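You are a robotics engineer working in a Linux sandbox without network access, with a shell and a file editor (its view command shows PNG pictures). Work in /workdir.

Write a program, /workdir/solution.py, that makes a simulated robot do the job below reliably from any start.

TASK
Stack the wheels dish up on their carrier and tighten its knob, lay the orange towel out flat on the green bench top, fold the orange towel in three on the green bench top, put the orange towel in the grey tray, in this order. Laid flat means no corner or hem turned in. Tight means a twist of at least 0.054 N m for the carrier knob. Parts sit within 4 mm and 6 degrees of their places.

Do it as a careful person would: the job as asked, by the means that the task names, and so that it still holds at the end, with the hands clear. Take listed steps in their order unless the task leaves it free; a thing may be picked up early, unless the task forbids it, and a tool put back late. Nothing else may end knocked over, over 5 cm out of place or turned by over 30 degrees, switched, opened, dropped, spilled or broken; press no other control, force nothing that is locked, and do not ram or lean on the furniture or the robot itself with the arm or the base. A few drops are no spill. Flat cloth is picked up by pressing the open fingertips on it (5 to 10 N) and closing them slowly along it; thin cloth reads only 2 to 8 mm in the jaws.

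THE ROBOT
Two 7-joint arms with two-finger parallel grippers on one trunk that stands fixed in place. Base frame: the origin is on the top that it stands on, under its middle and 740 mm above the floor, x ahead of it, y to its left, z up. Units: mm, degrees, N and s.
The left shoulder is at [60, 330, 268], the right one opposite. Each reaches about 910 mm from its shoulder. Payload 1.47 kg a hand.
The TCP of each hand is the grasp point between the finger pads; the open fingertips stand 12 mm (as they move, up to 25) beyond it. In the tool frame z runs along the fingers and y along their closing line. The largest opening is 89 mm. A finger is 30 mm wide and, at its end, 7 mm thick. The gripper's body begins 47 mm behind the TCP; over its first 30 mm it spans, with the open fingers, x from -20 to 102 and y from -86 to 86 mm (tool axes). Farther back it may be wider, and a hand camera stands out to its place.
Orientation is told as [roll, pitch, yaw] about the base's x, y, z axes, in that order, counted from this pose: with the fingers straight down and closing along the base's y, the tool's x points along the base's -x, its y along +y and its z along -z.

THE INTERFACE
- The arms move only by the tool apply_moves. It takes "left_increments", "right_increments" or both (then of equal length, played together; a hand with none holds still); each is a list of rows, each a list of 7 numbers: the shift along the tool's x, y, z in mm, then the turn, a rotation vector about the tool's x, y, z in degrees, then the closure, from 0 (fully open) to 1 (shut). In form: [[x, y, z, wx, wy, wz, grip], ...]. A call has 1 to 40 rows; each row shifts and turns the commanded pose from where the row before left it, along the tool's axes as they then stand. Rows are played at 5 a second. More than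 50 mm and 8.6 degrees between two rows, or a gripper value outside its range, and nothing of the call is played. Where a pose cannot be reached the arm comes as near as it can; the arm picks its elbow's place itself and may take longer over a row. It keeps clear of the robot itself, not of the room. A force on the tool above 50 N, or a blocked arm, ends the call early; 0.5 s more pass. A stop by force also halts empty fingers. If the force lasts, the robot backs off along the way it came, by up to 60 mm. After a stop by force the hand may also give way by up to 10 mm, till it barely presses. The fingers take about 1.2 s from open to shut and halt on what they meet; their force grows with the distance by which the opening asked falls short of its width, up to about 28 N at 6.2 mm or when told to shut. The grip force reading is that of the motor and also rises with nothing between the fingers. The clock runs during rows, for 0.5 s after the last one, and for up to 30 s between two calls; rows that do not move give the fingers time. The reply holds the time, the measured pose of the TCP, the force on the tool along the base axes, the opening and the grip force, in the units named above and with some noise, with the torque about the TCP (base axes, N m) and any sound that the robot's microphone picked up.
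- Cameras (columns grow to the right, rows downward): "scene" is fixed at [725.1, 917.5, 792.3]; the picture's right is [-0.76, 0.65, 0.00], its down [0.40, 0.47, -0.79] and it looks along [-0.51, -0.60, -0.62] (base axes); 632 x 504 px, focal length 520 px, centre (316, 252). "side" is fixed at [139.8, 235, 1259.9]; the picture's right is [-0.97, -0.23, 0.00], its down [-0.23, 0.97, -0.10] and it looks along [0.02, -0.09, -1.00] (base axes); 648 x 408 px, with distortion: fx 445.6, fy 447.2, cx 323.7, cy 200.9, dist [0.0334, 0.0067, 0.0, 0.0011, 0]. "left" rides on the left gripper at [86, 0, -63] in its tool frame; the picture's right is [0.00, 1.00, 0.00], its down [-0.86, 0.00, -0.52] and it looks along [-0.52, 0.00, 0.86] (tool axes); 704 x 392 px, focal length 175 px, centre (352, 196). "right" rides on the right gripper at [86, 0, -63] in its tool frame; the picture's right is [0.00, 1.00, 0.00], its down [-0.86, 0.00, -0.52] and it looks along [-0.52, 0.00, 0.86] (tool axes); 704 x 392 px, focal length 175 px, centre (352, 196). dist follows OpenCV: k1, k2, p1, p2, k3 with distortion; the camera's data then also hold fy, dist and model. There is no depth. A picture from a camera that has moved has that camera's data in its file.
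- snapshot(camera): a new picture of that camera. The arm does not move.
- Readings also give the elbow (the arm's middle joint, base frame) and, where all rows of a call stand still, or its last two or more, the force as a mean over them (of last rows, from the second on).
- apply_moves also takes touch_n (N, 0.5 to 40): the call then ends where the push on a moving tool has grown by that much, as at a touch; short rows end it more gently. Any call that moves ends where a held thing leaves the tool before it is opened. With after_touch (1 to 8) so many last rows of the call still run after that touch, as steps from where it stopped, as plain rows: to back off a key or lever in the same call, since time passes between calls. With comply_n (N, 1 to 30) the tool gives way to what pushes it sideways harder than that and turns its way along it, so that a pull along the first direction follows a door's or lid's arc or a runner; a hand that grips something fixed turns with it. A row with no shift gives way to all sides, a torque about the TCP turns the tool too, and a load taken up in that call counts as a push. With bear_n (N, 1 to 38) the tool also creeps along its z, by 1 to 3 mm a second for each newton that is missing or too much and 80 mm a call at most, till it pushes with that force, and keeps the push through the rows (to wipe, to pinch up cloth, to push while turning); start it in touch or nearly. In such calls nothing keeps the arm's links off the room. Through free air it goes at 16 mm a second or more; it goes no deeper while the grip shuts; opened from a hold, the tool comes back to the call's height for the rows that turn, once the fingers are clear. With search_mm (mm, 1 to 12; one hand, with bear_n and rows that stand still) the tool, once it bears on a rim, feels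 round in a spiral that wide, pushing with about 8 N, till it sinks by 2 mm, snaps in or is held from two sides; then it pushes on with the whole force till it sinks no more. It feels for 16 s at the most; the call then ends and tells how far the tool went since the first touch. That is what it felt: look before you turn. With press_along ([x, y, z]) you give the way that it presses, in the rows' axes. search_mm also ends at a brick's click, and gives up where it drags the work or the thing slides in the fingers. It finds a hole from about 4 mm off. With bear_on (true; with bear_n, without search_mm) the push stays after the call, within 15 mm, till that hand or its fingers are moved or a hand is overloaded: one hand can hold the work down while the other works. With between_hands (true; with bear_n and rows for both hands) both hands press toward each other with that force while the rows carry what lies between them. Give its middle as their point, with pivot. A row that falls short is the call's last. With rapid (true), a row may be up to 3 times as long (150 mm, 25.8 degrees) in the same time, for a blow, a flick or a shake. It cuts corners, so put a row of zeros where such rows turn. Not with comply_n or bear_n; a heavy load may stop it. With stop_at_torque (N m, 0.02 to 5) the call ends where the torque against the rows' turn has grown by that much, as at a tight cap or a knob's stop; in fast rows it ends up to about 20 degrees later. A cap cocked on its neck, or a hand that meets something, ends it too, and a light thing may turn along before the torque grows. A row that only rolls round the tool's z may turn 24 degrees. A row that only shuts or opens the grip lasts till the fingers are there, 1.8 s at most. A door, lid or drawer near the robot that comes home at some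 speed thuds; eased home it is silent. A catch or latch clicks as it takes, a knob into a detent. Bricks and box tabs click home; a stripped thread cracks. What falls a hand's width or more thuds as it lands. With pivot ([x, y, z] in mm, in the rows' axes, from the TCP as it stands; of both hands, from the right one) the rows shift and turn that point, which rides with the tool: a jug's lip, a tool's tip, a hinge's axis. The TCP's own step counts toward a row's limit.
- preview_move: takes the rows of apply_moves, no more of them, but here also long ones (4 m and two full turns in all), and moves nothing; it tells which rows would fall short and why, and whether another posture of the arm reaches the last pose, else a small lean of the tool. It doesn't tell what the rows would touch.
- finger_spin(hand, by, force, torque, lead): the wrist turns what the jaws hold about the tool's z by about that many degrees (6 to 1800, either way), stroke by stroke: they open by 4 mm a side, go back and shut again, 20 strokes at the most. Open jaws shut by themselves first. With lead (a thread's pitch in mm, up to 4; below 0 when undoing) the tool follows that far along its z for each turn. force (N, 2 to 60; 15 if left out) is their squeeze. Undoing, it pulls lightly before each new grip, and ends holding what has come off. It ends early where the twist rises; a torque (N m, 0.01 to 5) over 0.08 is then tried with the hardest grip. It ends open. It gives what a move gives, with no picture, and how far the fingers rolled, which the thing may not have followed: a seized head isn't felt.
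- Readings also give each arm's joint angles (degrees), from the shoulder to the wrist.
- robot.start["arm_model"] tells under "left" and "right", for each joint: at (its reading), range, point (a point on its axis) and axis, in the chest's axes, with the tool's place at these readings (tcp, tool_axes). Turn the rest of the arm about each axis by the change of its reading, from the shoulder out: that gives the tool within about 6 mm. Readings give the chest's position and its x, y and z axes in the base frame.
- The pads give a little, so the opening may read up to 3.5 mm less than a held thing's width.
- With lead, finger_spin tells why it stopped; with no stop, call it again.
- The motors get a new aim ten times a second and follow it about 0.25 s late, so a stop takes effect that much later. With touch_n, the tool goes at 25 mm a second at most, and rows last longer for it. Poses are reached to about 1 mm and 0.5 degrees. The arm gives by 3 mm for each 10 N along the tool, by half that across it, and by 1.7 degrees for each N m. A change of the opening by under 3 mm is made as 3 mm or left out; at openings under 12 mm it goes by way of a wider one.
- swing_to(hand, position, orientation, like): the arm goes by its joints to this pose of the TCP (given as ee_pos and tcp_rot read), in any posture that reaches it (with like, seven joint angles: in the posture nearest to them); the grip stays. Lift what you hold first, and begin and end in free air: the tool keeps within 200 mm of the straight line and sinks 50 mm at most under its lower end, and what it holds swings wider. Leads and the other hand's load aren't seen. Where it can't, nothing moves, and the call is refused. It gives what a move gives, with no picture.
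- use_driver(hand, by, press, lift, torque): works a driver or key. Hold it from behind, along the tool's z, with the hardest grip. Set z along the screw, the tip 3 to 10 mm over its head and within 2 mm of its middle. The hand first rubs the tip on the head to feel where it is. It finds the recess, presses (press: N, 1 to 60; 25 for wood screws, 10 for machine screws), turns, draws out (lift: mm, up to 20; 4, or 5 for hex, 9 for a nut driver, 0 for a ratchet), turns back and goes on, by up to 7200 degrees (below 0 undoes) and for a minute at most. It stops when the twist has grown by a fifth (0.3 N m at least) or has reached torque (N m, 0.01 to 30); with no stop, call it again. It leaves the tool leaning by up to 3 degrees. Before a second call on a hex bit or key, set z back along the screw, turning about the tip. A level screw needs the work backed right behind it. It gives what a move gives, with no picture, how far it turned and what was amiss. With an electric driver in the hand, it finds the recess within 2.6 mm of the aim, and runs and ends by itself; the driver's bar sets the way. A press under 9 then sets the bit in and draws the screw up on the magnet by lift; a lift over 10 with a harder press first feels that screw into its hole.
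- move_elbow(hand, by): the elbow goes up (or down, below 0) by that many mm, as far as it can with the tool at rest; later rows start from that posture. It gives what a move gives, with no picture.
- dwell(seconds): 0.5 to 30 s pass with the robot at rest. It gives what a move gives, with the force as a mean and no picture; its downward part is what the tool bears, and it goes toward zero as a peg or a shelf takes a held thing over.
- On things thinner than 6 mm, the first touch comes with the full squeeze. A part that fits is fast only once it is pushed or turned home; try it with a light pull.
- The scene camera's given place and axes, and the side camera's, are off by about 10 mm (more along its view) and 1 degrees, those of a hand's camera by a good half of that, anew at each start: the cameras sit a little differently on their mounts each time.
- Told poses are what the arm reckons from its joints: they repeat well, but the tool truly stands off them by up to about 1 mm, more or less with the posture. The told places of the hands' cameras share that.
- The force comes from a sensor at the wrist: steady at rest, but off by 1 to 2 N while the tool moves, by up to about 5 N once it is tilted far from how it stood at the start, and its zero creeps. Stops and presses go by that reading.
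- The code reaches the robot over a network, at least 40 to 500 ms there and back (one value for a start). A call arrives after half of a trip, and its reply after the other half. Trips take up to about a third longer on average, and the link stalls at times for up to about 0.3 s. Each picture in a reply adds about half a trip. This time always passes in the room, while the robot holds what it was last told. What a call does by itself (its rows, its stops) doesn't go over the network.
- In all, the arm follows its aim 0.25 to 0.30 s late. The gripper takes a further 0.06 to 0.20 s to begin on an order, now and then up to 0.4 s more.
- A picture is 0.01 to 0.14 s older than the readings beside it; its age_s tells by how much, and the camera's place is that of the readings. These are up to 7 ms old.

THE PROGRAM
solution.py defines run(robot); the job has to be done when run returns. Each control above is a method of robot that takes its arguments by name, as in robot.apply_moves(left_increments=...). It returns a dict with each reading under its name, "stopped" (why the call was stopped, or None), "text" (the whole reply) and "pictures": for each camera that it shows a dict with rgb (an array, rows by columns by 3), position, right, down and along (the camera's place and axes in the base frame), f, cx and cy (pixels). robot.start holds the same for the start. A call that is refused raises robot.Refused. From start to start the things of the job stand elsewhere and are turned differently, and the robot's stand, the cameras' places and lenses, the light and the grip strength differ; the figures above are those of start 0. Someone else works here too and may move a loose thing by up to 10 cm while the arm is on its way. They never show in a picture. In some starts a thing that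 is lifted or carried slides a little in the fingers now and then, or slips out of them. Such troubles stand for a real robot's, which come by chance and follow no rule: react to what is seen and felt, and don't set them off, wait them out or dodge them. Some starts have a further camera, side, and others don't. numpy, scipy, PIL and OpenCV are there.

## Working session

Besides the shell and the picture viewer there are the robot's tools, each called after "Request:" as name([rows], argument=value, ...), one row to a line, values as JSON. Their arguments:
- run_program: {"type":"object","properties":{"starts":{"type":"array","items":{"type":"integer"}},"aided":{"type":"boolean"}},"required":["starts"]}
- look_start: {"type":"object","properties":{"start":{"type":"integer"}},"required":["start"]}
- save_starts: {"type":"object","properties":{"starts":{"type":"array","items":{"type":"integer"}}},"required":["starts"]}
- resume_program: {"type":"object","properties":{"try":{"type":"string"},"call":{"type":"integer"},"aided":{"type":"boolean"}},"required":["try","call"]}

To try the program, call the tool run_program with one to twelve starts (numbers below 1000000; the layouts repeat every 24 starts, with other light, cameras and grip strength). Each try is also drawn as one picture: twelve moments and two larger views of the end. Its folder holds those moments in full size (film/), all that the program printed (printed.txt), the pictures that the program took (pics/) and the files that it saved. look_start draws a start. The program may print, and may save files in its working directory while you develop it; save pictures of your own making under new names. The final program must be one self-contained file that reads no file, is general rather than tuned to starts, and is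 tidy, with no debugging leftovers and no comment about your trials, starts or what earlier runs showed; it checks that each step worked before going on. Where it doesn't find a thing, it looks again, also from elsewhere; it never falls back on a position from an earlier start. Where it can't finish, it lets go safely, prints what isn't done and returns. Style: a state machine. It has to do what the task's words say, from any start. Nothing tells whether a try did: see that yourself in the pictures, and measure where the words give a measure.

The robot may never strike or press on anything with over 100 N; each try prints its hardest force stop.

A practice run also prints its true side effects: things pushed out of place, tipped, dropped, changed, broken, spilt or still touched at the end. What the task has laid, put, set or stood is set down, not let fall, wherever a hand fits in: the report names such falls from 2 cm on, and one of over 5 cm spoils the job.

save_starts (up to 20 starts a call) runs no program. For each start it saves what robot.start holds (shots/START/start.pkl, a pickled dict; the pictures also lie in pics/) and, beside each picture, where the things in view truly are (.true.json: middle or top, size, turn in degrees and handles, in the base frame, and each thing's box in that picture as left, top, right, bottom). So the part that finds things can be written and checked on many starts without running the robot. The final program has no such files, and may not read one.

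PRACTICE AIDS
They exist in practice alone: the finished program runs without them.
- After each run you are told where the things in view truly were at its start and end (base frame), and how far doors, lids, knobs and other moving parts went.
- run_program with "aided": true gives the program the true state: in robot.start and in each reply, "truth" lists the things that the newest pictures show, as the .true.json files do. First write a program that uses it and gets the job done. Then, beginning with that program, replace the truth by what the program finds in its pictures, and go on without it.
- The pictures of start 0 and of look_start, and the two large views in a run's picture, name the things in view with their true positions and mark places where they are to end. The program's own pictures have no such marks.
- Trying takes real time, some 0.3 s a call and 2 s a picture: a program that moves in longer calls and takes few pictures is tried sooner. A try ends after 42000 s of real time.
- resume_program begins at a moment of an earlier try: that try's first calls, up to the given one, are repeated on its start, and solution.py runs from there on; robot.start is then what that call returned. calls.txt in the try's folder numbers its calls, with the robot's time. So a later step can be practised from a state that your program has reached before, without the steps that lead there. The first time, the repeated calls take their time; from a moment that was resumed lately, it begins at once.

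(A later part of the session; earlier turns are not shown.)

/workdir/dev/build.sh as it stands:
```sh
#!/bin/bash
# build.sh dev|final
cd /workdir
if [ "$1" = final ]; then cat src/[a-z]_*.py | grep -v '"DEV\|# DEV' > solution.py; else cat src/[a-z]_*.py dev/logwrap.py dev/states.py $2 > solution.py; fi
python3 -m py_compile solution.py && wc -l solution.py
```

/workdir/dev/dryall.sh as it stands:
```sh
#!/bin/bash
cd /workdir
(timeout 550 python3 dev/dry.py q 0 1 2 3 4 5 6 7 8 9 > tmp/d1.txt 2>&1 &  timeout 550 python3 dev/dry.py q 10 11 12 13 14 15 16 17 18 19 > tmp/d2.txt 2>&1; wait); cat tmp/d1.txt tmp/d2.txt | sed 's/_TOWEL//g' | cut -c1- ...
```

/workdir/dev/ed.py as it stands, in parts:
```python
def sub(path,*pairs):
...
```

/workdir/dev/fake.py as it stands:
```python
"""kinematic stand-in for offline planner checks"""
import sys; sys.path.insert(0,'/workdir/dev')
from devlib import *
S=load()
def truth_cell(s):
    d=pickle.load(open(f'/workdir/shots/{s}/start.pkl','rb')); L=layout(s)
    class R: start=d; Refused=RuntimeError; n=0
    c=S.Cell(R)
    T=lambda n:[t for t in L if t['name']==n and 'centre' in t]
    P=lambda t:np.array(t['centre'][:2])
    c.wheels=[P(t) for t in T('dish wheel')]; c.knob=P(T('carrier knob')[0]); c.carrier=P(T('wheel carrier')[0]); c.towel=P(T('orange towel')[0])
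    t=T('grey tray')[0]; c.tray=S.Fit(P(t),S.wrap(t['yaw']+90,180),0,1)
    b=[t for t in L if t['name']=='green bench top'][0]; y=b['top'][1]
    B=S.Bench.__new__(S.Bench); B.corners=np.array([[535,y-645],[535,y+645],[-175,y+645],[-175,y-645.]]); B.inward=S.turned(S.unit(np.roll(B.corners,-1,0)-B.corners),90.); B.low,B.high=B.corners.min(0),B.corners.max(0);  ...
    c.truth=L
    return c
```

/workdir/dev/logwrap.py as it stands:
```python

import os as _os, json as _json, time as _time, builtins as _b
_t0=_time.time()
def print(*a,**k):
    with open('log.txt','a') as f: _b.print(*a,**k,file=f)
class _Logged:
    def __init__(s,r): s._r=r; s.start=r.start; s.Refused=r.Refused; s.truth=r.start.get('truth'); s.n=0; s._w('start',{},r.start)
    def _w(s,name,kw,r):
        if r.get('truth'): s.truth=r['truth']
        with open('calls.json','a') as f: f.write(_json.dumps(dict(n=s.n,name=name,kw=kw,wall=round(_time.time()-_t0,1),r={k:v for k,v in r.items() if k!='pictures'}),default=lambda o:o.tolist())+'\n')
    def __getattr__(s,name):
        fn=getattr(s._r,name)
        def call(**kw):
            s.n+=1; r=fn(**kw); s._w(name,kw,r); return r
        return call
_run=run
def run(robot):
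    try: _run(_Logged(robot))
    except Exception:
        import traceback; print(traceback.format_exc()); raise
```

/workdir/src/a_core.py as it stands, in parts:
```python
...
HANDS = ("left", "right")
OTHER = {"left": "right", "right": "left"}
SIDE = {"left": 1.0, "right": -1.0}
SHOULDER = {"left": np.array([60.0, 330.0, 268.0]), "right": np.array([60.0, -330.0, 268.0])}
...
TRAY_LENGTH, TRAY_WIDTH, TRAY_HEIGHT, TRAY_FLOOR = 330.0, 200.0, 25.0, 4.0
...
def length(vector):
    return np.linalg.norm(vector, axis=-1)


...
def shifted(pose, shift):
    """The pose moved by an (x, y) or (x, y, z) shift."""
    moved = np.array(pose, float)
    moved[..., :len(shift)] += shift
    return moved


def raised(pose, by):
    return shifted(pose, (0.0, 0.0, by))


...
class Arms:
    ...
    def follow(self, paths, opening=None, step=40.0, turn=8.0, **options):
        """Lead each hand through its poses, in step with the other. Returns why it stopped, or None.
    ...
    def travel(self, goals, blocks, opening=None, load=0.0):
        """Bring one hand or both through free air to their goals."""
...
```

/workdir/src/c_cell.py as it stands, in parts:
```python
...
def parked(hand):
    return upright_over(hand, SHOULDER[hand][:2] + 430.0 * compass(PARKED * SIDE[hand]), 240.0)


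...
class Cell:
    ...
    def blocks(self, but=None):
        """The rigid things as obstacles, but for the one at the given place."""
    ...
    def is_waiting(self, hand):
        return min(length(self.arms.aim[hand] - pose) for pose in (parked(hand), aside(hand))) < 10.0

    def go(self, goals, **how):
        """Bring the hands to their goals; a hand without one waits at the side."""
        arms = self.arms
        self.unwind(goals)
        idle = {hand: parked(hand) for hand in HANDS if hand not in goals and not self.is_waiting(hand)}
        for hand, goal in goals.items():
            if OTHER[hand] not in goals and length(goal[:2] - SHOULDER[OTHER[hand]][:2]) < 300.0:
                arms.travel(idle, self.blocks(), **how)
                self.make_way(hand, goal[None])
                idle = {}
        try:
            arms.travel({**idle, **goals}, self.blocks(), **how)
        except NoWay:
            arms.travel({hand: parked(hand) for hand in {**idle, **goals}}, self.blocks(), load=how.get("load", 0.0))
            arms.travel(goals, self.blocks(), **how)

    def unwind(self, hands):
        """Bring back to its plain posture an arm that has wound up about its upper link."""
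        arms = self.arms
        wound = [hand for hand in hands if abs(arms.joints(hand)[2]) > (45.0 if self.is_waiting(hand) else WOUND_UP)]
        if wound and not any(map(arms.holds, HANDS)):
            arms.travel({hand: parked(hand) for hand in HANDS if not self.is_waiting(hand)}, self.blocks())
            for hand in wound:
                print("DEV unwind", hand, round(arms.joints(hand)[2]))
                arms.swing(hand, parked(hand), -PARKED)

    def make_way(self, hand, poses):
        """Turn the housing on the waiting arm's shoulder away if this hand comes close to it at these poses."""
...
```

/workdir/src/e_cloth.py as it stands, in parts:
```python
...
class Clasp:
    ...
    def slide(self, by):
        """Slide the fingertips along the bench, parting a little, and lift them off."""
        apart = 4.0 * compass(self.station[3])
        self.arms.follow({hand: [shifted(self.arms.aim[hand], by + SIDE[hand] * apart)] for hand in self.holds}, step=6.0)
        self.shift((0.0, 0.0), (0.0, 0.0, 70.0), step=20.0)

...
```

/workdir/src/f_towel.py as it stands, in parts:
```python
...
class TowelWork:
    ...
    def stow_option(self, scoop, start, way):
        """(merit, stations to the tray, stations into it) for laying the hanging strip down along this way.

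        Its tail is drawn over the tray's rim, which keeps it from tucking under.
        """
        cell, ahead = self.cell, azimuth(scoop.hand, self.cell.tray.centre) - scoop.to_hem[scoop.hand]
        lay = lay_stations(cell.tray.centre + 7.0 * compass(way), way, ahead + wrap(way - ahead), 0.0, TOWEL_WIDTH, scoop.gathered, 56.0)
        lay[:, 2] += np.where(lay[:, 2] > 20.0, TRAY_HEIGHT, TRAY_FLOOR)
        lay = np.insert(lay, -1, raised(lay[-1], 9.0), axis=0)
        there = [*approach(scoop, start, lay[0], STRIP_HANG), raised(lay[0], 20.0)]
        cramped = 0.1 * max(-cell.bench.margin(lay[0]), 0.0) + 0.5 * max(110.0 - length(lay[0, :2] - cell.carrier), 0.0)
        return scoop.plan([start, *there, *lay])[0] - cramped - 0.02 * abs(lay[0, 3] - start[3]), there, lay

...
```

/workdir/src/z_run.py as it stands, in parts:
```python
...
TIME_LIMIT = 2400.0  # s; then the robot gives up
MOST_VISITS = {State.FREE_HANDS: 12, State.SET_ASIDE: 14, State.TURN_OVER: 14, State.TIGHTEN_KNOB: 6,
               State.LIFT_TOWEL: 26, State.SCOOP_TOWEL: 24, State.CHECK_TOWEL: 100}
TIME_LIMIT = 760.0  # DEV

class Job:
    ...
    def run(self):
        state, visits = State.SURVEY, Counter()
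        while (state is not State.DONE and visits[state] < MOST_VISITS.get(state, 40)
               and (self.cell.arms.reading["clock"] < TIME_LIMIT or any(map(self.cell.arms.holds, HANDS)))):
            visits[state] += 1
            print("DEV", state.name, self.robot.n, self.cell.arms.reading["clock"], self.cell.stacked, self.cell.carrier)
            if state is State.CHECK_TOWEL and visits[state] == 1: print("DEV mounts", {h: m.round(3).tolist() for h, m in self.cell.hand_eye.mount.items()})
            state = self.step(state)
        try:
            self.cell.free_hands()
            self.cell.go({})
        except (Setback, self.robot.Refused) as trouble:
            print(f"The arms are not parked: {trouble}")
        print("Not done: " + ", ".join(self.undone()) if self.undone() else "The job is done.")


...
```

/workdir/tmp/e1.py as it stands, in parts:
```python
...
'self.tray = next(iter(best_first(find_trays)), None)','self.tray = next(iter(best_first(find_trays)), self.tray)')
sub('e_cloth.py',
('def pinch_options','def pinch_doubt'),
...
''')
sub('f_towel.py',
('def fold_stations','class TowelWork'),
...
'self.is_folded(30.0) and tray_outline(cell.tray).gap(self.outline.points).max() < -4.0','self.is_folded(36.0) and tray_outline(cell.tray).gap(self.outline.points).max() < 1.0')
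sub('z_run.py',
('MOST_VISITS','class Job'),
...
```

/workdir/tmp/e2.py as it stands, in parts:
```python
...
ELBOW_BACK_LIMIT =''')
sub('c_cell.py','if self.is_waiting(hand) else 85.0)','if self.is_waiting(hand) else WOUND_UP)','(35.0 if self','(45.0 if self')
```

View /workdir/tmp/b.png

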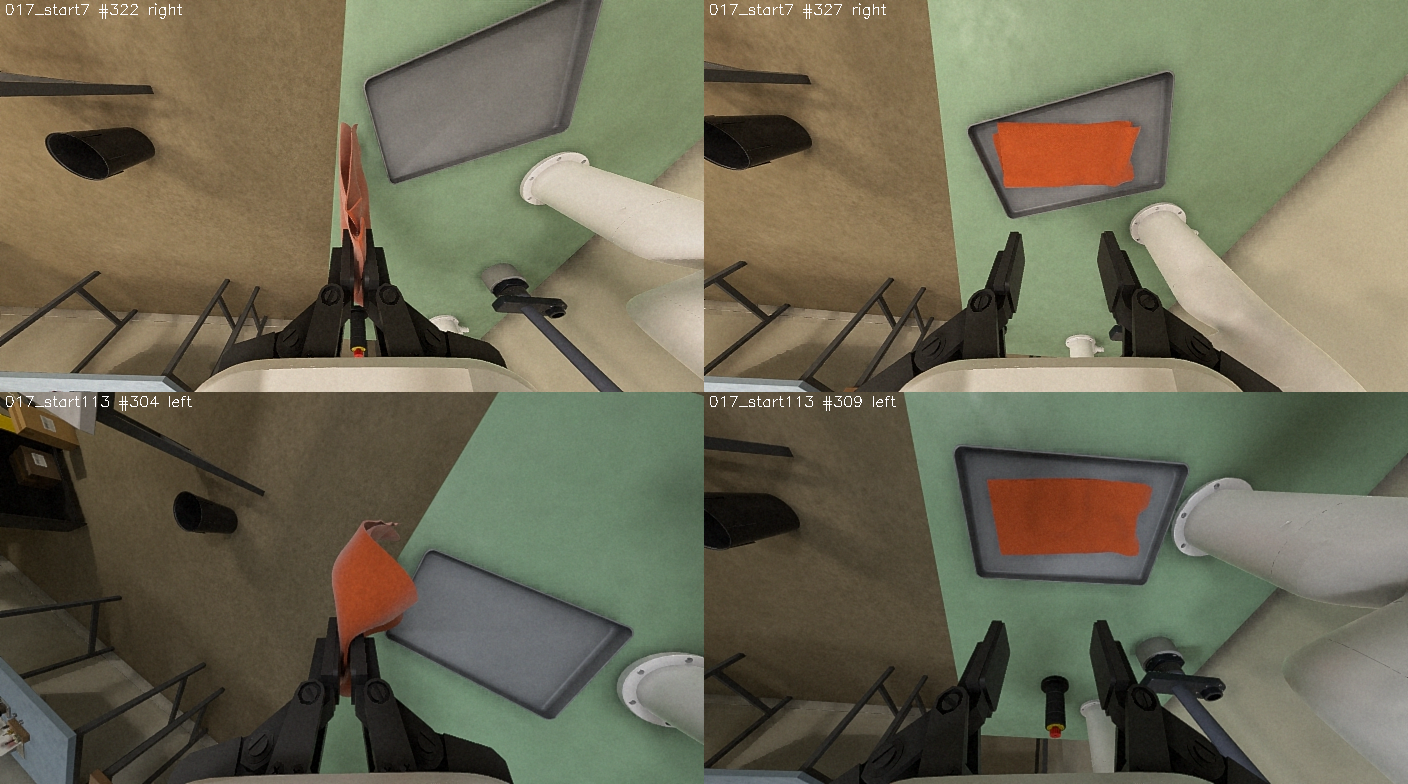

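```bash
cd /workdir; python3 - <<'E'
import sys; sys.path.insert(0,'dev')
from ed import sub
sub('f_towel.py', 'TRAY_HEIGHT, TRAY_FLOOR)\n        lay = np.insert(lay, -1, raised(lay[-1], 9.0), axis=0)', 'TRAY_HEIGHT, TRAY_FLOOR + 2.0)\n        lay = np.insert(lay, -1, raised(lay[-1], 7.0), axis=0)',
 "Its tail is drawn over the tray's rim, which keeps it from tucking under.\n", "Its tail is drawn over the tray's rim, which keeps it from tucking under. The fingertips stay\n        just off the tray's floor, which they would drag along.\n")
sub('e_cloth.py', '''        self.arms.follow({hand: [shifted(self.arms.aim[hand], by + SIDE[hand] * apart)] for hand in self.holds}, step=6.0)
''','''        goals = {hand: [shifted(self.arms.aim[hand], by + SIDE[hand] * apart)] for hand in self.holds}
        self.arms.follow(goals, step=5.0, touch_n=20.0)
''')
E
dev/build.sh dev; dev/dryall.sh
```

```text
2316 solution.py
0 CHECK 39 calls 202 elbows 11 t 390 cpu 30 -0.5 same -0.2 D10/-3 F10/0/205 -0.1 Sleft -80 0 [ -2. 207.] 0.0 -0.1 -0.1 -0.3 same -0.2 D5/-3 F15/-3/204 0.0 Sleft -75 0 [ -2. 207.] 0.0 -0.1 -0.1 -0.5 same -0.2 D10/-3 F10/0/205 -0.1 Sleft -80 0 [ -2. 207.] 0.0 -0
1 CHECK_TRAY 39 calls 292 elbows 45 t 485 cpu 33 -1.8 same -3.2 D15/-10 F-40/-4/205 0.0 Sright 50 0 [-1.  8.] 0.0 -0.3 0.0 0.0 same -0.2 D0/-4 F-40/-4/204 0.0 Sright 50 0 [-1.  8.] 0.0 -0.3 0.0 -0.4 same -1.4 D0/-4 F-40/-4/206 0.0 Sright 50 0 [-1.  8.] 0.0 -0.
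2 CHECK 39 calls 266 elbows 31 t 495 cpu 36 -3.5 same -1.5 D35/-8 F220/-10/213 -2.1 Sright -50 0 [ -3. 161.] 0.0 -0.1 0.0 0.0 same -0.1 D35/-8 F220/-10/213 -2.1 Sright -50 0 [ -3. 161.] 0.0 -0.1 0.0 0.0 same -0.1 D35/-8 F220/-10/213 -2.1 Sright -50 0 [ -3. 161
3 CHECK 39 calls 231 elbows 14 t 471 cpu 40 -1.3 same -1.1 D45/-3 F75/0/205 -1.3 Sright 165 0 [ -0. 159.] 0.0 0.0 0.0 0.0 same -0.1 D45/-3 F75/0/205 -1.0 Sright 165 0 [ -0. 159.] 0.0 0.0 0.0 0.0 same -0.1 D45/-3 F75/0/205 -1.0 Sright 165 0 [ -0. 159.] 0.0 0.0 
4 CHECK_TRAY 39 calls 279 elbows 34 t 519 cpu 36 -2.5 same -2.7 D45/-3 F35/-21/214 -2.8 Sright 125 0 [ -2. 185.] 0.0 0.0 -3.6 0.0 same -0.2 D5/-14 F35/-21/214 -2.8 Sright 125 0 [ -2. 185.] 0.0 0.0 -3.5 0.0 same -0.2 D5/-14 F35/-21/213 -2.8 Sright 125 0 [ -2. 1
5 CHECK 39 calls 245 elbows 18 t 454 cpu 33 0.0 same -0.2 D30/-3 F50/-11/213 -1.4 Sleft -40 0 [ -1. -12.] 0.0 -0.1 -0.1 0.0 same -0.2 D30/-3 F50/-11/213 -1.4 Sleft -40 0 [ -1. -12.] 0.0 -0.1 -0.1 0.0 same -0.2 D30/-3 F50/-11/213 -1.4 Sleft -40 0 [ -1. -12.] 0.
6 CHECK there is no clear way for the arm
WHY {'left': array([ 44.3, 138. , 103.5, -50. ,   0. , -12. ]), 'right': array([181.9, -21.1, 104. , -50. ,   0. ,   0. ])} {'left': array([358.7, 639.3, 240. ,  46. ,   0. ,   0. ])} {'left': -14} {}
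left [ 21.  52.  50.  40.  15.   1.  -0.  13.  40.  64.  92. 120. 142.] [ 21.   5.  25.  45.  74. 113. 154. 168. 159. 155. 155. 160. 169.]
6 CHECK 7 calls 54 elbows 7 t 105 cpu 11 -2.5 same -1.3 D45/0 F220/-13/214 -2.7 {'swing CHECK'}
7 CHECK 39 calls 232 elbows 21 t 415 cpu 32 0.0 same -0.1 D35/0 F0/0/204 0.0 Sright -90 0 [ -1. 206.] 0.0 0.0 0.0 -0.3 same -0.1 D35/0 F0/0/204 0.0 Sright -90 0 [ -1. 206.] 0.0 0.0 0.0 -0.3 same -0.1 D35/0 F0/0/204 0.0 Sright -90 0 [ -1. 206.] 0.0 0.0 0.0 -0.3
8 CHECK 39 calls 230 elbows 18 t 419 cpu 31 -0.3 same -0.1 D35/0 F0/0/204 0.0 Sright 90 0 [ -3. 172.] 0.0 0.0 -0.9 -0.3 same -0.1 D35/0 F0/0/204 0.0 Sright 90 0 [ -3. 172.] 0.0 0.0 -0.9 -0.3 same -0.1 D35/0 F0/0/204 0.0 Sright 90 0 [ -3. 172.] 0.0 0.0 -0.9 -0.
9 CHECK 39 calls 234 elbows 20 t 429 cpu 33 -1.4 same -3.7 D35/0 F0/0/205 0.0 Sright 90 0 [ -2. 167.] 0.0 0.0 -0.9 -0.2 same -0.1 D35/0 F0/0/204 0.0 Sright 90 0 [ -2. 167.] 0.0 0.0 -0.9 -0.2 same -0.1 D35/0 F0/0/204 0.0 Sright 90 0 [ -2. 167.] 0.0 0.0 -0.9 -0.
10 CHECK there is no clear way for the arm
WHY {'left': array([ 49.7, 138. , 102.9, -50. ,   0. , -12. ]), 'right': array([187.1, -20.8, 103.4, -50. ,   0. ,   0. ])} {'left': array([358.7, 639.3, 240. ,  46. ,   0. ,   0. ])} {'left': -14} {}
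left [ 23.  52.  49.  30.   7.  -2.   5.  29.  57.  87. 117. 142.] [ 21.   6.  32.  53.  89. 132. 175. 164. 157. 156. 160. 170.]
10 CHECK 7 calls 54 elbows 6 t 105 cpu 11 -1.2 same -3.3 D45/0 F220/-10/214 -2.9 {'swing CHECK', 'swing LIFT'}
11 CHECK 39 calls 274 elbows 33 t 494 cpu 35 -2.2 same -16.0 D45/0 F-35/-13/214 -1.2 Sright 55 0 [ -2. -22.] 0.0 -0.1 0.0 0.0 same -0.3 D45/0 F-35/-13/213 -1.2 Sright 55 0 [ -2. -22.] 0.0 -0.1 0.0 0.0 same -0.3 D45/0 F-35/-13/213 -1.2 Sright 55 0 [ -2. -22.] 0
12 LIFT there is no clear way for the arm
WHY {'left': array([358.7, 639.3, 240. ,  46. ,   0. ,   0. ]), 'right': array([ 358.7, -639.3,  240. ,  -46. ,    0. ,    0. ])} {'left': array([ 263.1, -367.8,   85.8,  -15.8,  -14.4,    4.1]), 'right': array([ 443.9, -371.9,   84.3,   -3.5,    0. ,   -0. ])
left [142. 157. 157. 153. 148. 144. 140. 136. 132. 128. 123. 117. 105.  93.  81.  68.  56.  43.  30.  16.] [406. 399. 393. 388. 385. 383. 382. 382. 384. 387. 391. 397. 373. 324. 272. 215. 154.  92.  28. -31.]
right [142. 145. 150. 130. 116. 109. 110.] [390. 383. 376. 370. 366. 363. 361.]
12 LIFT 1 calls 3 elbows 0 t 6 cpu 2  
13 CHECK 39 calls 277 elbows 22 t 520 cpu 41 -2.9 same -2.0 D35/0 F-40/-10/214 -0.9 0.0 same 0.0 D35/0 F-40/-10/213 -0.9 0.0 same 0.0 D35/0 F-40/-10/213 -0.9 0.0 same 0.0 D35/0 F-40/-10/213 -0.9 0.0 same 0.0 D35/0 F-40/-10/213 -0.9 0.0 same 0.0 D35/0 {'swing F
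14 CHECK 39 calls 216 elbows 17 t 412 cpu 29 -2.4 same -2.4 D0/-4 F-45/-4/205 0.0 Sright 45 0 [ -2. -27.] 0.0 -0.3 0.0 0.0 same -0.0 D0/-4 F-45/-4/205 0.0 Sright 45 0 [ -2. -27.] 0.0 -0.3 0.0 0.0 same -0.0 D0/-4 F-45/-4/205 0.0 Sright 45 0 [ -2. -27.] 0.0 -0.3
15 CHECK 39 calls 226 elbows 12 t 426 cpu 34 -1.9 same -0.5 D40/-6 F0/0/205 0.0 Sright -90 0 [ -2. 196.] 0.0 0.0 0.0 0.0 same -0.1 D35/0 F0/0/204 0.0 Sright -90 0 [ -2. 196.] 0.0 0.0 0.0 0.0 same -0.1 D35/0 F0/0/204 0.0 Sright -90 0 [ -2. 196.] 0.0 0.0 0.0 0.0
16 CHECK 39 calls 207 elbows 10 t 410 cpu 32 -0.2 same -5.1 D10/0 F180/-6/215 -2.1 Sleft -90 0 [ -4. 184.] 0.0 -0.8 -2.2 -0.3 same 0.0 D10/0 F180/-6/213 -2.3 Sleft -90 0 [ -4. 184.] 0.0 -0.8 -2.2 -0.3 same 0.0 D10/0 F180/-6/213 -2.3 Sleft -90 0 [ -4. 184.] 0.0
17 CHECK 39 calls 226 elbows 11 t 412 cpu 32 -0.2 same -4.6 D15/0 F185/-1/205 -1.0 Sleft 95 0 [ -3. 186.] 0.0 -0.4 -0.4 -0.3 same -0.1 D15/0 F185/-1/205 -1.0 Sleft 95 0 [ -3. 186.] 0.0 -0.4 -0.4 -0.3 same -0.1 D15/0 F185/-1/205 -1.0 Sleft 95 0 [ -3. 186.] 0.0 
18 CHECK 39 calls 214 elbows 15 t 390 cpu 29 0.0 same -0.2 D0/0 F5/-13/214 -0.5 Sleft 95 0 [ -2. 184.] 0.0 0.0 0.0 0.0 same -0.2 D0/0 F5/-13/214 -0.5 Sleft 95 0 [ -2. 184.] 0.0 0.0 0.0 0.0 same -0.2 D5/0 F5/-10/213 -0.5 Sleft 95 0 [ -2. 184.] 0.0 0.0 0.0 0.0 s
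19 CHECK there is no clear way for the arm
WHY {'left': array([ 157. ,   28.6,   97.7, -230. ,  -12. ,    0. ]), 'right': array([  34.2, -148.9,   97.7,  -50. ,    0. ,   12. ])} {'right': array([ 358.7, -639.3,  240. ,  -46. ,    0. ,    0. ])} {'right': -18} {}
right [ 19.  31.  42.  41.  14.  -2.  -4.  10.  36.  62.  91. 119. 142.] [ 44.  32.  46.  57.  73. 105. 150. 174. 168. 166. 166. 170. 179.]
19 CHECK 3 calls 14 elbows 1 t 38 cpu 7 -1.2 same -10.7 
```

```bash
cd /workdir; cat dev/dry.py; grep -A4 "^12 LIFT there" tmp/d2.txt | cut -c1-900
```

```text
import sys; sys.path.insert(0,'/workdir/dev')
from fakebot import *
KEEP={k:v for k,v in vars(S.TowelWork).items() if callable(v)}
V=json.load(open('/workdir/tmp/towelviews.json'))
for st in map(int,sys.argv[2:]):
    if 'X' in os.environ:
        for k,v in KEEP.items(): setattr(S.TowelWork,k,v)
        os.environ['ST']=str(st); S._os=os; exec(open(os.environ['X']).read(),S.__dict__)
    c=truth_cell(st); c.wheels=[]; c.knob=None; c.stacked=4; F=Fake(c,c.robot.start); c.robot=c.arms.robot=F; T=S.TowelWork(c); log=[]
    S.print=(lambda *a:print(*a)) if sys.argv[1]=='v' else (lambda *a:log.append(a[1]) if a[0]=='DEV carry' else log.append('D%d/%d'%a[2:]) if a[0]=='DEV drag' else log.append('F%d/%d/%d'%a[1:4]) if a[0]=='DEV fold' else log.append('S'+' '.join(map(str,a[1:]))) if a[0]=='DEV stow' else log.append(a[1]) if a[0]=='DEV side' else None)
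    F.poly=S.Outline(S.View(pic(V[str(st)])),c.towel).points if str(st) in V else np.array([t for t in c.truth if 'towel' in t['name']][0]['corners'])[:,:2]
    state=S.State.CHECK_TOWEL; R=lambda o:S.oblong_corners(o,1.5)[[0,2,3,1]]; t0=time.time()
    for k in range(40):
        F.state=state.name
        try: new=getattr(T,state.name.lower())()
        except S.Setback as e:
            print(st,state.name,e); tb=e.__traceback__
            while tb.tb_next: tb=tb.tb_next
            L=tb.tb_frame.f_locals
            if 'late' in L:
                print('WHY',c.arms.aim,L['goals'],{h:round(v[0]) for h,v in L['late'].items()},{h:round(v[0]) for h,v in L.get('early',{}).items()})
                for h,v in {**L['late'],**L.get('early',{})}.items(): b=S.Body(h,v[1],L['wide'][h]); print(h,b.room(c.blocks()).round(),b.gap_to(L['now'][S.OTHER[h]]).round())
            break
        if state.name=='LAY_TOWEL': F.poly=R(S.choose_site(c,357.,255.))
        if state.name=='FOLD_TOWEL': F.poly=R(S.Oblong(c.towel,T.shape.angle,258,119))
        if state.name=='STOW_TOWEL': F.poly=R(S.Oblong(c.tray.centre,c.tray.angle,255,119))
        state=new
        if state.name=='DONE': break
    print(st,state.name,k,'calls',F.n,'elbows',getattr(F,'el',0),'t %.0f cpu %.0f'%(F.t,time.time()-t0),' '.join(map(str,log)),F.warn or '',flush=True)
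```

```bash
cd /workdir; grep -A4 "^12 LIFT_TOWEL there" tmp/d2.txt | cut -c1-900; timeout 100 python3 dev/dry.py v 0 2>&1 | head -34 | cut -c1-200; cat dev/fakebot.py | head -80
```

```text
12 LIFT_TOWEL there is no clear way for the arm
WHY {'left': array([358.7, 639.3, 240. ,  46. ,   0. ,   0. ]), 'right': array([ 358.7, -639.3,  240. ,  -46. ,    0. ,    0. ])} {'left': array([ 263.1, -367.8,   85.8,  -15.8,  -14.4,    4.1]), 'right': array([ 443.9, -371.9,   84.3,   -3.5,    0. ,   -0. ])} {'left': -33, 'right': -45} {'left': -37, 'right': 96}
left [142. 157. 157. 153. 148. 144. 140. 136. 132. 128. 123. 117. 105.  93.  81.  68.  56.  43.  30.  16.] [406. 399. 393. 388. 385. 383. 382. 382. 384. 387. 391. 397. 373. 324. 272. 215. 154.  92.  28. -31.]
right [142. 145. 150. 130. 116. 109. 110.] [390. 383. 376. 370. 366. 363. 361.]
12 LIFT_TOWEL 1 calls 3 elbows 0 t 6 cpu 2  
DEV outline [ 318. -252.   27.  346.  210.   80.] True
DEV corners [(np.float64(2.8), -690), (np.float64(2.8), -763), (np.float64(0.9), -762), (np.float64(0.9), -738), (np.float64(-3.0), -736)]
DEV pinch [array([ 318., -252.,   28.,  -90.,    0.,   -0.])]
DEV widths [2.0]
DEV carry -0.5 [ 318. -252.  366.   90.    0.]
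DEV site [315.  50.  10.   0.]
DEV side same 190
DEV carry -0.2 [127.  17.   4. 280.   0.]
DEV outline [310.  49.  10. 357. 255.  99.] True
DEV hem 370 [-11.  -7.  -7.  -7. -32.]
DEV hem 550 [-12.  -7.  -7.  -7. -67.]
DEV flat [353. 354.] -7.0
DEV drag 370 10.0 -3
DEV fold 10 0 205
DEV pinch [array([231., 139.,  24., 100.,  -0.,   0.]), array([266., -63.,  24., -80.,   0.,  -0.])]
DEV widths [2.0, 2.0]
DEV carry -0.1 [475.  79.   8. 100. 205.]
DEV outline [427.  69. -80. 254. 117.  32.] True
DEV shape [254. 117.] 0.989
DEV stow left -80 0 [ -2. 207.]
DEV pinch [array([437., -41.,  23.,  30.,   2.,  -3.])]
DEV scoop 8.0
DEV scoop 8.0
DEV left 0.0 42
DEV carry 0.0 [427.  69. 250. -80.   0.]
DEV carry -0.1 [ 508. -151.  272. -153.    0.]
DEV carry -0.1 [ 238. -288.    9. -153.    0.]
DEV make way right 18
DEV shape [345. 208.] 0.991
DEV outline [ 317. -244.   27.  345.  208.   78.] False
DEV outline [ 317. -242.   27.  346.  210.   79.] True
DEV shape [346. 210.] 0.993
DEV corners [(np.float64(3.0), -676), (np.float64(2.6), -742), (np.float64(1.0), -721), (np.float64(0.9), -759), (np.float64(-2.8), -754)]
DEV unwind right -82
"""kinematic dry run of the towel states (no physics): catches coding errors and reach trouble"""
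import sys,time; sys.path.insert(0,'/workdir/dev')
from fake import *
from scipy.spatial.transform import Rotation as Rot
class Fake:
    Refused=RuntimeError; state=""
    def __init__(s,c,start):
        s.c=c; s.start=start; s.n=0; s.t=0; s.L=c.arms.linkage; s.q={h:np.array(start[h+'_joint angles'],float) for h in S.HANDS}
        s.p={h:c.arms.aim[h][:3].copy() for h in S.HANDS}; s.R={h:S.axes_of(c.arms.aim[h]) for h in S.HANDS}; s.w={h:88.9 for h in S.HANDS}; s.warn=set()
        s.rng={h:np.array(start['arm_model'][h]['range']) for h in S.HANDS}
    def ik(s,h,null=0):
        for k in range(4):
            P,A,t,R=s.L[h].frames(s.q[h]); e=np.r_[s.p[h]-t,Rot.from_matrix(s.R[h]@R.T).as_rotvec()]; J=np.vstack([np.cross(A,t-P).T,A.T]); Ji=np.linalg.pinv(J)
            g=np.r_[np.cross(A[:3],P[3]-P[:3])[:,2],0,0,0,0]; d=(np.eye(7)-Ji@J)@g
            s.q[h]+=np.degrees(Ji@e).clip(-30,30)+null*np.clip(d/20,-2,2)
        if np.linalg.norm(e[:3])>5: s.warn.add(f'{h} unreachable {s.state}')
        for j in np.flatnonzero((s.q[h]<s.rng[h][:,0])|(s.q[h]>s.rng[h][:,1])): s.warn.add(f'{h} joint{j+1} {s.state}')
    def reply(s,stop=None):
        s.n+=1; r=dict(stopped=stop,clock=round(s.t))
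        for h in S.HANDS:
            r.update({h+'_ee_pos':list(s.p[h]),h+'_tcp_rot':Rot.from_matrix(s.R[h]*[-1,1,-1]).as_euler('xyz',degrees=True),h+'_gripper_width':max(s.w[h],8. if s.state in('SCOOP_TOWEL','STOW_TOWEL') else 2.),h+'_contact_force':[0,0,6. if s.p[h][2]<45 else 0],h+'_joint angles':list(s.q[h])})
        return r
    def dwell(s,seconds): return s.reply()
    def move_elbow(s,hand,by):
        for k in range(15): s.ik(hand,1)
        s.el=getattr(s,'el',0)+1; return s.reply()
    def swing_to(s,hand,position,orientation,like):
        s.q[hand]=np.array(like,float); s.p[hand]=np.array(position); s.R[hand]=Rot.from_euler('xyz',orientation,degrees=True).as_matrix()*[-1,1,-1]
        w=set(s.warn)
        for k in range(4): s.ik(hand)
        s.warn=w|{'swing '+s.state}; return s.reply()
    def apply_moves(s,**k):
        rows={h:k[h+'_increments'] for h in S.HANDS if h+'_increments' in k}; n=len(next(iter(rows.values()))); s.t+=.8; f=3 if k.get('rapid') else 1
        for i in range(n):
            s.t+=.2
            for h,r in rows.items():
                r=np.array(r[i]); assert np.linalg.norm(r[:3])<=50*f and np.linalg.norm(r[3:6])<=8.6*f,r
                s.p[h]+=s.R[h]@r[:3]; s.R[h]=s.R[h]@Rot.from_rotvec(r[3:6],degrees=True).as_matrix(); s.w[h]=88.9*(1-r[6]); s.ik(h)
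            if k.get('touch_n')==2 and np.linalg.norm(s.p['left']-s.p['right'])>230: return s.reply('force')
        return s.reply()
    def snapshot(s,camera):
        if s.state=="SCOOP_TOWEL" and s.w[camera]<5: keep,s.poly=s.poly,s.poly*0.01; r=s.snap(camera); s.poly=keep; return r
        return s.snap(camera)
    def snap(s,camera):
        if camera=='scene': return
        s.n+=1; R=s.R[camera]; d=dict(position=s.p[camera]+R@[86,0,-63],right=R[:,1],down=R@[-.856,0,-.517],along=R@[-.517,0,.856],f=175,cx=352,cy=196,rgb=np.zeros((392,704,3),np.uint8))
        v=S.View(d); im=d['rgb']; im[:]=(110,160,120); t=s.c.tray
        for P,z,col in((S.oblong_corners(S.Oblong(t.centre,t.angle,330,200))[[0,2,3,1]],25,(120,120,120)),(s.poly,2,(190,80,40))):
            cv2.fillPoly(im,[(v.project(np.c_[P,np.full(len(P),z)])*16).astype(np.int32)],col,cv2.LINE_AA,4)
        return dict(pictures={camera:d})
```

```bash
cd /workdir; python3 - <<'E'
import sys; sys.path.insert(0,'dev')
from ed import sub
sub('c_cell.py', ('    def go(self, goals, **how):','    def unwind('), '''    def go(self, goals, **how):
        """Bring the hands to their goals, by way of their waiting places if they hinder each other."""
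        self.unwind(goals)
        try:
            self.go_straight(goals, **how)
        except NoWay:
            self.park(load=how.get("load", 0.0))
            self.go_straight(goals, **how)

    def go_straight(self, goals, **how):
        """A hand without a goal goes to wait at the side, and goes first if the other comes near its shoulder."""
        idle = {hand: parked(hand) for hand in HANDS if hand not in goals and not self.is_waiting(hand)}
        for hand, goal in goals.items():
            if OTHER[hand] not in goals and length(goal[:2] - SHOULDER[OTHER[hand]][:2]) < 300.0:
                self.arms.travel(idle, self.blocks(), **how)
                self.make_way(hand, goal[None])
                idle = {}
        self.arms.travel({**idle, **goals}, self.blocks(), **how)

    def park(self, **how):
        self.arms.travel({hand: parked(hand) for hand in HANDS if not self.is_waiting(hand)}, self.blocks(), **how)

''', '''            arms.travel({hand: parked(hand) for hand in HANDS if not self.is_waiting(hand)}, self.blocks())
            for hand in wound:''','''            self.park()
            for hand in wound:''')
sub('z_run.py','State.FREE_HANDS: 12','State.FREE_HANDS: 20','self.cell.go({})','self.cell.park()')
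E
sed -i 's/im\[:\]=(110,160,120)/im[:]=(133,160,125)/' dev/fakebot.py; dev/build.sh dev; cat dev/vis.py | head -60; cat dev/devlib.py | head -60
```

```text
2322 solution.py
"""vis.py RUNGLOB [nobal]: recall and false finds of every finder against the truth"""
import sys; sys.path.insert(0,'/workdir/dev')
from devlib import *
from collections import Counter
S=load(); S.print=lambda *a:None
if len(sys.argv)>2: S.balanced=lambda i:i
K=Counter(); E={}
for run in sorted(glob.glob('/workdir/runs/'+sys.argv[1])):
    if not os.path.exists(run+'/states.pkl'): continue
    L=states(run); M={k[1]:np.array(v[1]) for k,v in L[-1]['cell']['hand_eye'][2]['mount'][2]}
    bench=S.Bench.__new__(S.Bench)
    for k,v in L[1]['cell']['bench'][2].items(): setattr(bench,k,np.array(v[1]))
    prev=0; known={}
    for f,cam,last,tr,n in shots(run):
        if cam not in S.HANDS: continue
        st=[s for s in L if s['n']<n][-1]; first=prev<=st['n']; prev=n; state=st['state']
        v=S.View(pic(f),M[cam]); T=[t for t in tr if 'centre' in t]; tag=run[-12:]+':%d'%n
        for t in T: known[t['name']]=t
        if state=='PICK_PART' and first:
            for name,finder,top in(('carrier knob',S.find_knobs,S.knob_topple),('dish wheel',S.find_hubs,S.wheel_topple)):
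                fits=finder(v,bench); tcp=np.array(last[cam+'_ee_pos'])
                for t in T:
                    if t['name']==name and t['centre'][2]<20 and S.length(t['centre'][:2]-tcp[:2])<30:
                        fit=min(fits,key=lambda f:S.length(t['centre'][:2]-f.centre),default=None)
                        if fit is None or S.length(t['centre'][:2]-fit.centre)>10: K[name,'missed']+=1; print('missed',tag,name,t['tilt']); continue
                        q=top(v,fit.centre); want=0 if t['tilt']<5 else 2 if t['tilt']>170 else 1; K[name,want,q]+=1
                        if q!=want: print('attitude',tag,name,t['tilt'],q)
        if state=='CHECK_CARRIER':
            c=known['wheel carrier']['centre'][:2]; fit=S.fit_foot(v,np.array(c)+[1,-1]); ok=S.is_foot(v,fit,.45); K['foot',bool(ok)]+=1
            if not ok: print('foot',tag,fit)
            on=[t['centre'][2] for t in T if t['name']=='dish wheel' and S.length(np.array(t['centre'][:2])-c)<5]; want=round((max(on)-27)/26)+1 if on else 0
            knob=any(t['name']=='carrier knob' and t['centre'][2]>110 for t in T)
            if not knob:
                got=S.count_stack(v,fit.centre); K['count',got==want]+=1
                if got!=want: print('count',tag,want,got)
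        if state in('SURVEY','CHECK_TRAY'):
            t=known.get('grey tray')
            if t and v.shows(np.c_[S.oblong_corners(S.Oblong(np.array(t['centre'][:2]),t['yaw'],330,200)),np.zeros(4)]).all() and v.is_above(np.array(t['centre'])):
                fits=S.find_trays(v,bench); K['tray',bool(fits)]+=1
                if fits: E.setdefault('tray',[]).append(S.length(fits[0].centre-t['centre'][:2]))
print(sorted(K.items(),key=str)); print({k:np.percentile(v,[50,95,100]) for k,v in E.items()})
import sys,glob,json,os,pickle,numpy as np,cv2
np.set_printoptions(precision=1,suppress=True,linewidth=200)
def load():
    import types
    m=types.ModuleType('sol'); sys.modules['sol']=m
    for f in sorted(glob.glob('/workdir/src/[a-z]_*.py')): exec(compile(open(f).read(),f,'exec'),m.__dict__)
    return m
def pic(f):
    d=json.load(open(f[:-4]+'.json')); d={k:(np.array(v) if isinstance(v,list) else v) for k,v in d.items()}; d['rgb']=cv2.imread(f)[:,:,::-1].copy(); return d
def calls(run): return [json.loads(l) for l in open(run+'/calls.json')]
def shots(run):
    """(file, camera, last reading, truth, call number) for each snapshot of a run"""
    fs=[f for f in sorted(glob.glob(run+'/pics/*.png'),key=lambda f:int(os.path.basename(f).split('_')[0])) if '/000_' not in f]; out=[];k=0
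    for c in calls(run):
        if 'left_ee_pos' in c['r']: last=c['r']
        if c['name']=='snapshot' and k<len(fs):
            out.append((fs[k],c['kw']['camera'],last,c['r'].get('truth'),c['n'])); k+=1
    return out
def layout(s):
    th={}
    for f in glob.glob(f'/workdir/shots/{s}/pics/*.true.json'):
        for t in json.load(open(f))['things']:
            t.pop('box',None); th[json.dumps(t)]=t
    return list(th.values())
def grid(ims,cols):
    H=max(i.shape[0] for i in ims);W=max(i.shape[1] for i in ims)
    M=np.zeros((-(-len(ims)//cols)*H,cols*W,3),np.uint8)
    for k,i in enumerate(ims): M[k//cols*H:k//cols*H+i.shape[0],k%cols*W:k%cols*W+i.shape[1]]=i
    return M
def states(run):
    L=[]
    with open(run+'/states.pkl','rb') as f:
        while True:
            try: L.append(pickle.load(f))
            except EOFError: return L
```

```bash
cd /workdir; dev/dryall.sh
```

```text
0 DONE 10 calls 66 elbows 5 t 123 cpu 11 -1.6 same -0.8 D45/-7 F10/0/203 -0.1 Sleft -80 0 [ -2. 207.] 0.0 -0.1 -0.1 {'swing SMOOTH'}
1 DONE 10 calls 85 elbows 11 t 148 cpu 11 -1.8 same -3.2 D15/-10 F-40/-4/204 0.0 Sright 50 0 [-1.  8.] 0.0 -0.3 0.0 {'swing FOLD', 'swing LIFT', 'swing CHECK', 'swing SMOOTH'}
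2 DONE 10 calls 84 elbows 11 t 147 cpu 12 -3.5 same -1.5 D35/-8 F220/-10/214 -2.1 Sright -50 0 [ -3. 161.] 0.0 -0.1 0.0 {'swing CHECK', 'swing SMOOTH'}
3 DONE 10 calls 68 elbows 4 t 143 cpu 13 -1.3 same -1.1 D45/-3 F75/0/203 -0.9 Sright 165 0 [ -0. 159.] 0.0 0.0 0.0 {'swing SMOOTH'}
4 DONE 10 calls 84 elbows 9 t 162 cpu 12 -2.5 same -3.6 D45/-3 F35/-20/213 -2.8 Sright 125 0 [ -2. 185.] 0.0 0.0 -3.6 {'swing LIFT', 'swing CHECK', 'swing SCOOP'}
5 DONE 10 calls 72 elbows 6 t 135 cpu 11 -1.1 same -1.9 D30/-3 F50/-10/212 -1.3 Sleft -40 0 [ -1. -12.] 0.0 -0.1 -0.1 {'swing STOW', 'swing SMOOTH'}
6 DONE 10 calls 80 elbows 10 t 157 cpu 14 -2.5 same -1.3 D45/0 F220/-13/213 -2.7 Sright -50 0 [ -2. 194.] 0.0 0.0 0.0 {'swing CHECK'}
7 DONE 10 calls 61 elbows 2 t 122 cpu 11 -0.8 same -3.4 D35/0 F0/0/205 0.0 Sright -90 0 [ -1. 206.] 0.0 0.0 0.0 {'swing LIFT'}
8 DONE 10 calls 61 elbows 3 t 119 cpu 11 -0.1 same -4.1 D35/0 F0/0/205 0.0 Sright 90 0 [ -3. 172.] 0.0 0.0 -0.9 {'swing LIFT', 'right joint4 STOW'}
9 DONE 10 calls 67 elbows 5 t 131 cpu 11 -1.6 same -3.7 D35/0 F0/0/203 0.0 Sright 90 0 [ -2. 167.] 0.0 0.0 -0.9 {'swing LIFT', 'right joint4 STOW'}
10 DONE 10 calls 73 elbows 6 t 153 cpu 12 -1.2 same -3.3 D45/0 F220/-10/213 -3.0 Sright -50 0 [ -2. 201.] 0.0 0.0 0.0 {'left joint7 LAY', 'swing CHECK', 'swing LIFT'}
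11 DONE 10 calls 78 elbows 10 t 142 cpu 10 -2.2 same -16.0 D45/0 F-35/-13/213 -1.2 Sright 55 0 [ -2. -22.] 0.0 -0.1 0.0 {'swing CHECK', 'swing SCOOP'}
12 LIFT there is no clear way for the arm
WHY {'left': array([358.7, 639.3, 240. ,  46. ,   0. ,   0. ]), 'right': array([ 358.7, -639.3,  240. ,  -46. ,    0. ,    0. ])} {'left': array([ 263.6, -367.7,   85.8,  -18.3,  -14.2,    4.7]), 'right': array([ 444.5, -371. ,   84.3,   -3.3,    0. ,   -0. ])
left [142. 157. 157. 153. 149. 145. 141. 137. 133. 129. 124. 112. 101.  89.  77.  65.  53.  40.  28.  15.  17.] [406. 399. 393. 388. 385. 383. 382. 382. 384. 387. 391. 397. 379. 331. 281. 225. 166. 106.  47.  -6. -31.]
right [142. 145. 150. 130. 116. 110. 111.] [390. 383. 376. 370. 366. 363. 361.]
12 LIFT 1 calls 3 elbows 0 t 6 cpu 2  
13 DONE 10 calls 86 elbows 9 t 153 cpu 11 -2.9 same -2.0 D35/0 F-40/-10/213 -0.9 Sright 50 0 [ -1. -11.] 0.0 -0.2 -0.3 {'swing SCOOP', 'swing CHECK', 'swing FOLD', 'swing LIFT'}
14 DONE 9 calls 62 elbows 6 t 121 cpu 10 -2.4 same -2.4 D0/-4 F-45/-4/205 0.0 Sright 45 0 [ -2. -27.] 0.0 -0.3 0.0 {'swing CHECK', 'swing FOLD', 'swing LIFT'}
15 DONE 10 calls 73 elbows 5 t 139 cpu 11 -1.9 same -0.5 D40/-6 F0/0/204 0.0 Sright -90 0 [ -2. 196.] 0.0 0.0 0.0 {'swing FOLD', 'swing SMOOTH', 'swing LIFT'}
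16 DONE 9 calls 56 elbows 3 t 113 cpu 10 -0.2 same -5.1 D10/0 F180/-6/213 -2.3 Sleft -90 0 [ -4. 184.] 0.0 -0.8 -2.3 {'swing SCOOP', 'swing CHECK_TRAY', 'swing LIFT', 'swing STOW'}
17 DONE 10 calls 75 elbows 6 t 133 cpu 11 0.0 same -4.3 D45/-3 F185/-1/204 -1.2 Sleft 95 0 [ -3. 186.] 0.0 -0.4 -0.4 {'swing SMOOTH', 'swing LIFT', 'swing FOLD', 'swing SCOOP', 'swing STOW'}
18 DONE 10 calls 76 elbows 9 t 122 cpu 11 0.0 same -3.9 D45/-16 F5/-13/213 -0.5 Sleft 95 0 [ -2. 184.] 0.0 0.0 0.0 {'swing SMOOTH', 'swing SCOOP', 'swing STOW'}
19 DONE 10 calls 88 elbows 12 t 156 cpu 11 -1.2 same -10.8 D45/0 F-35/-19/212 -1.8 Sright 55 0 [-1.  5.] 0.0 -0.1 0.0 {'swing CHECK'}
```

```bash
cd /workdir; sed -i 's/TIME_LIMIT = 760.0  # DEV/TIME_LIMIT = 900.0  # DEV/' src/z_run.py; dev/build.sh dev; cp -r src tmp/src020
```

```text
2322 solution.py
```

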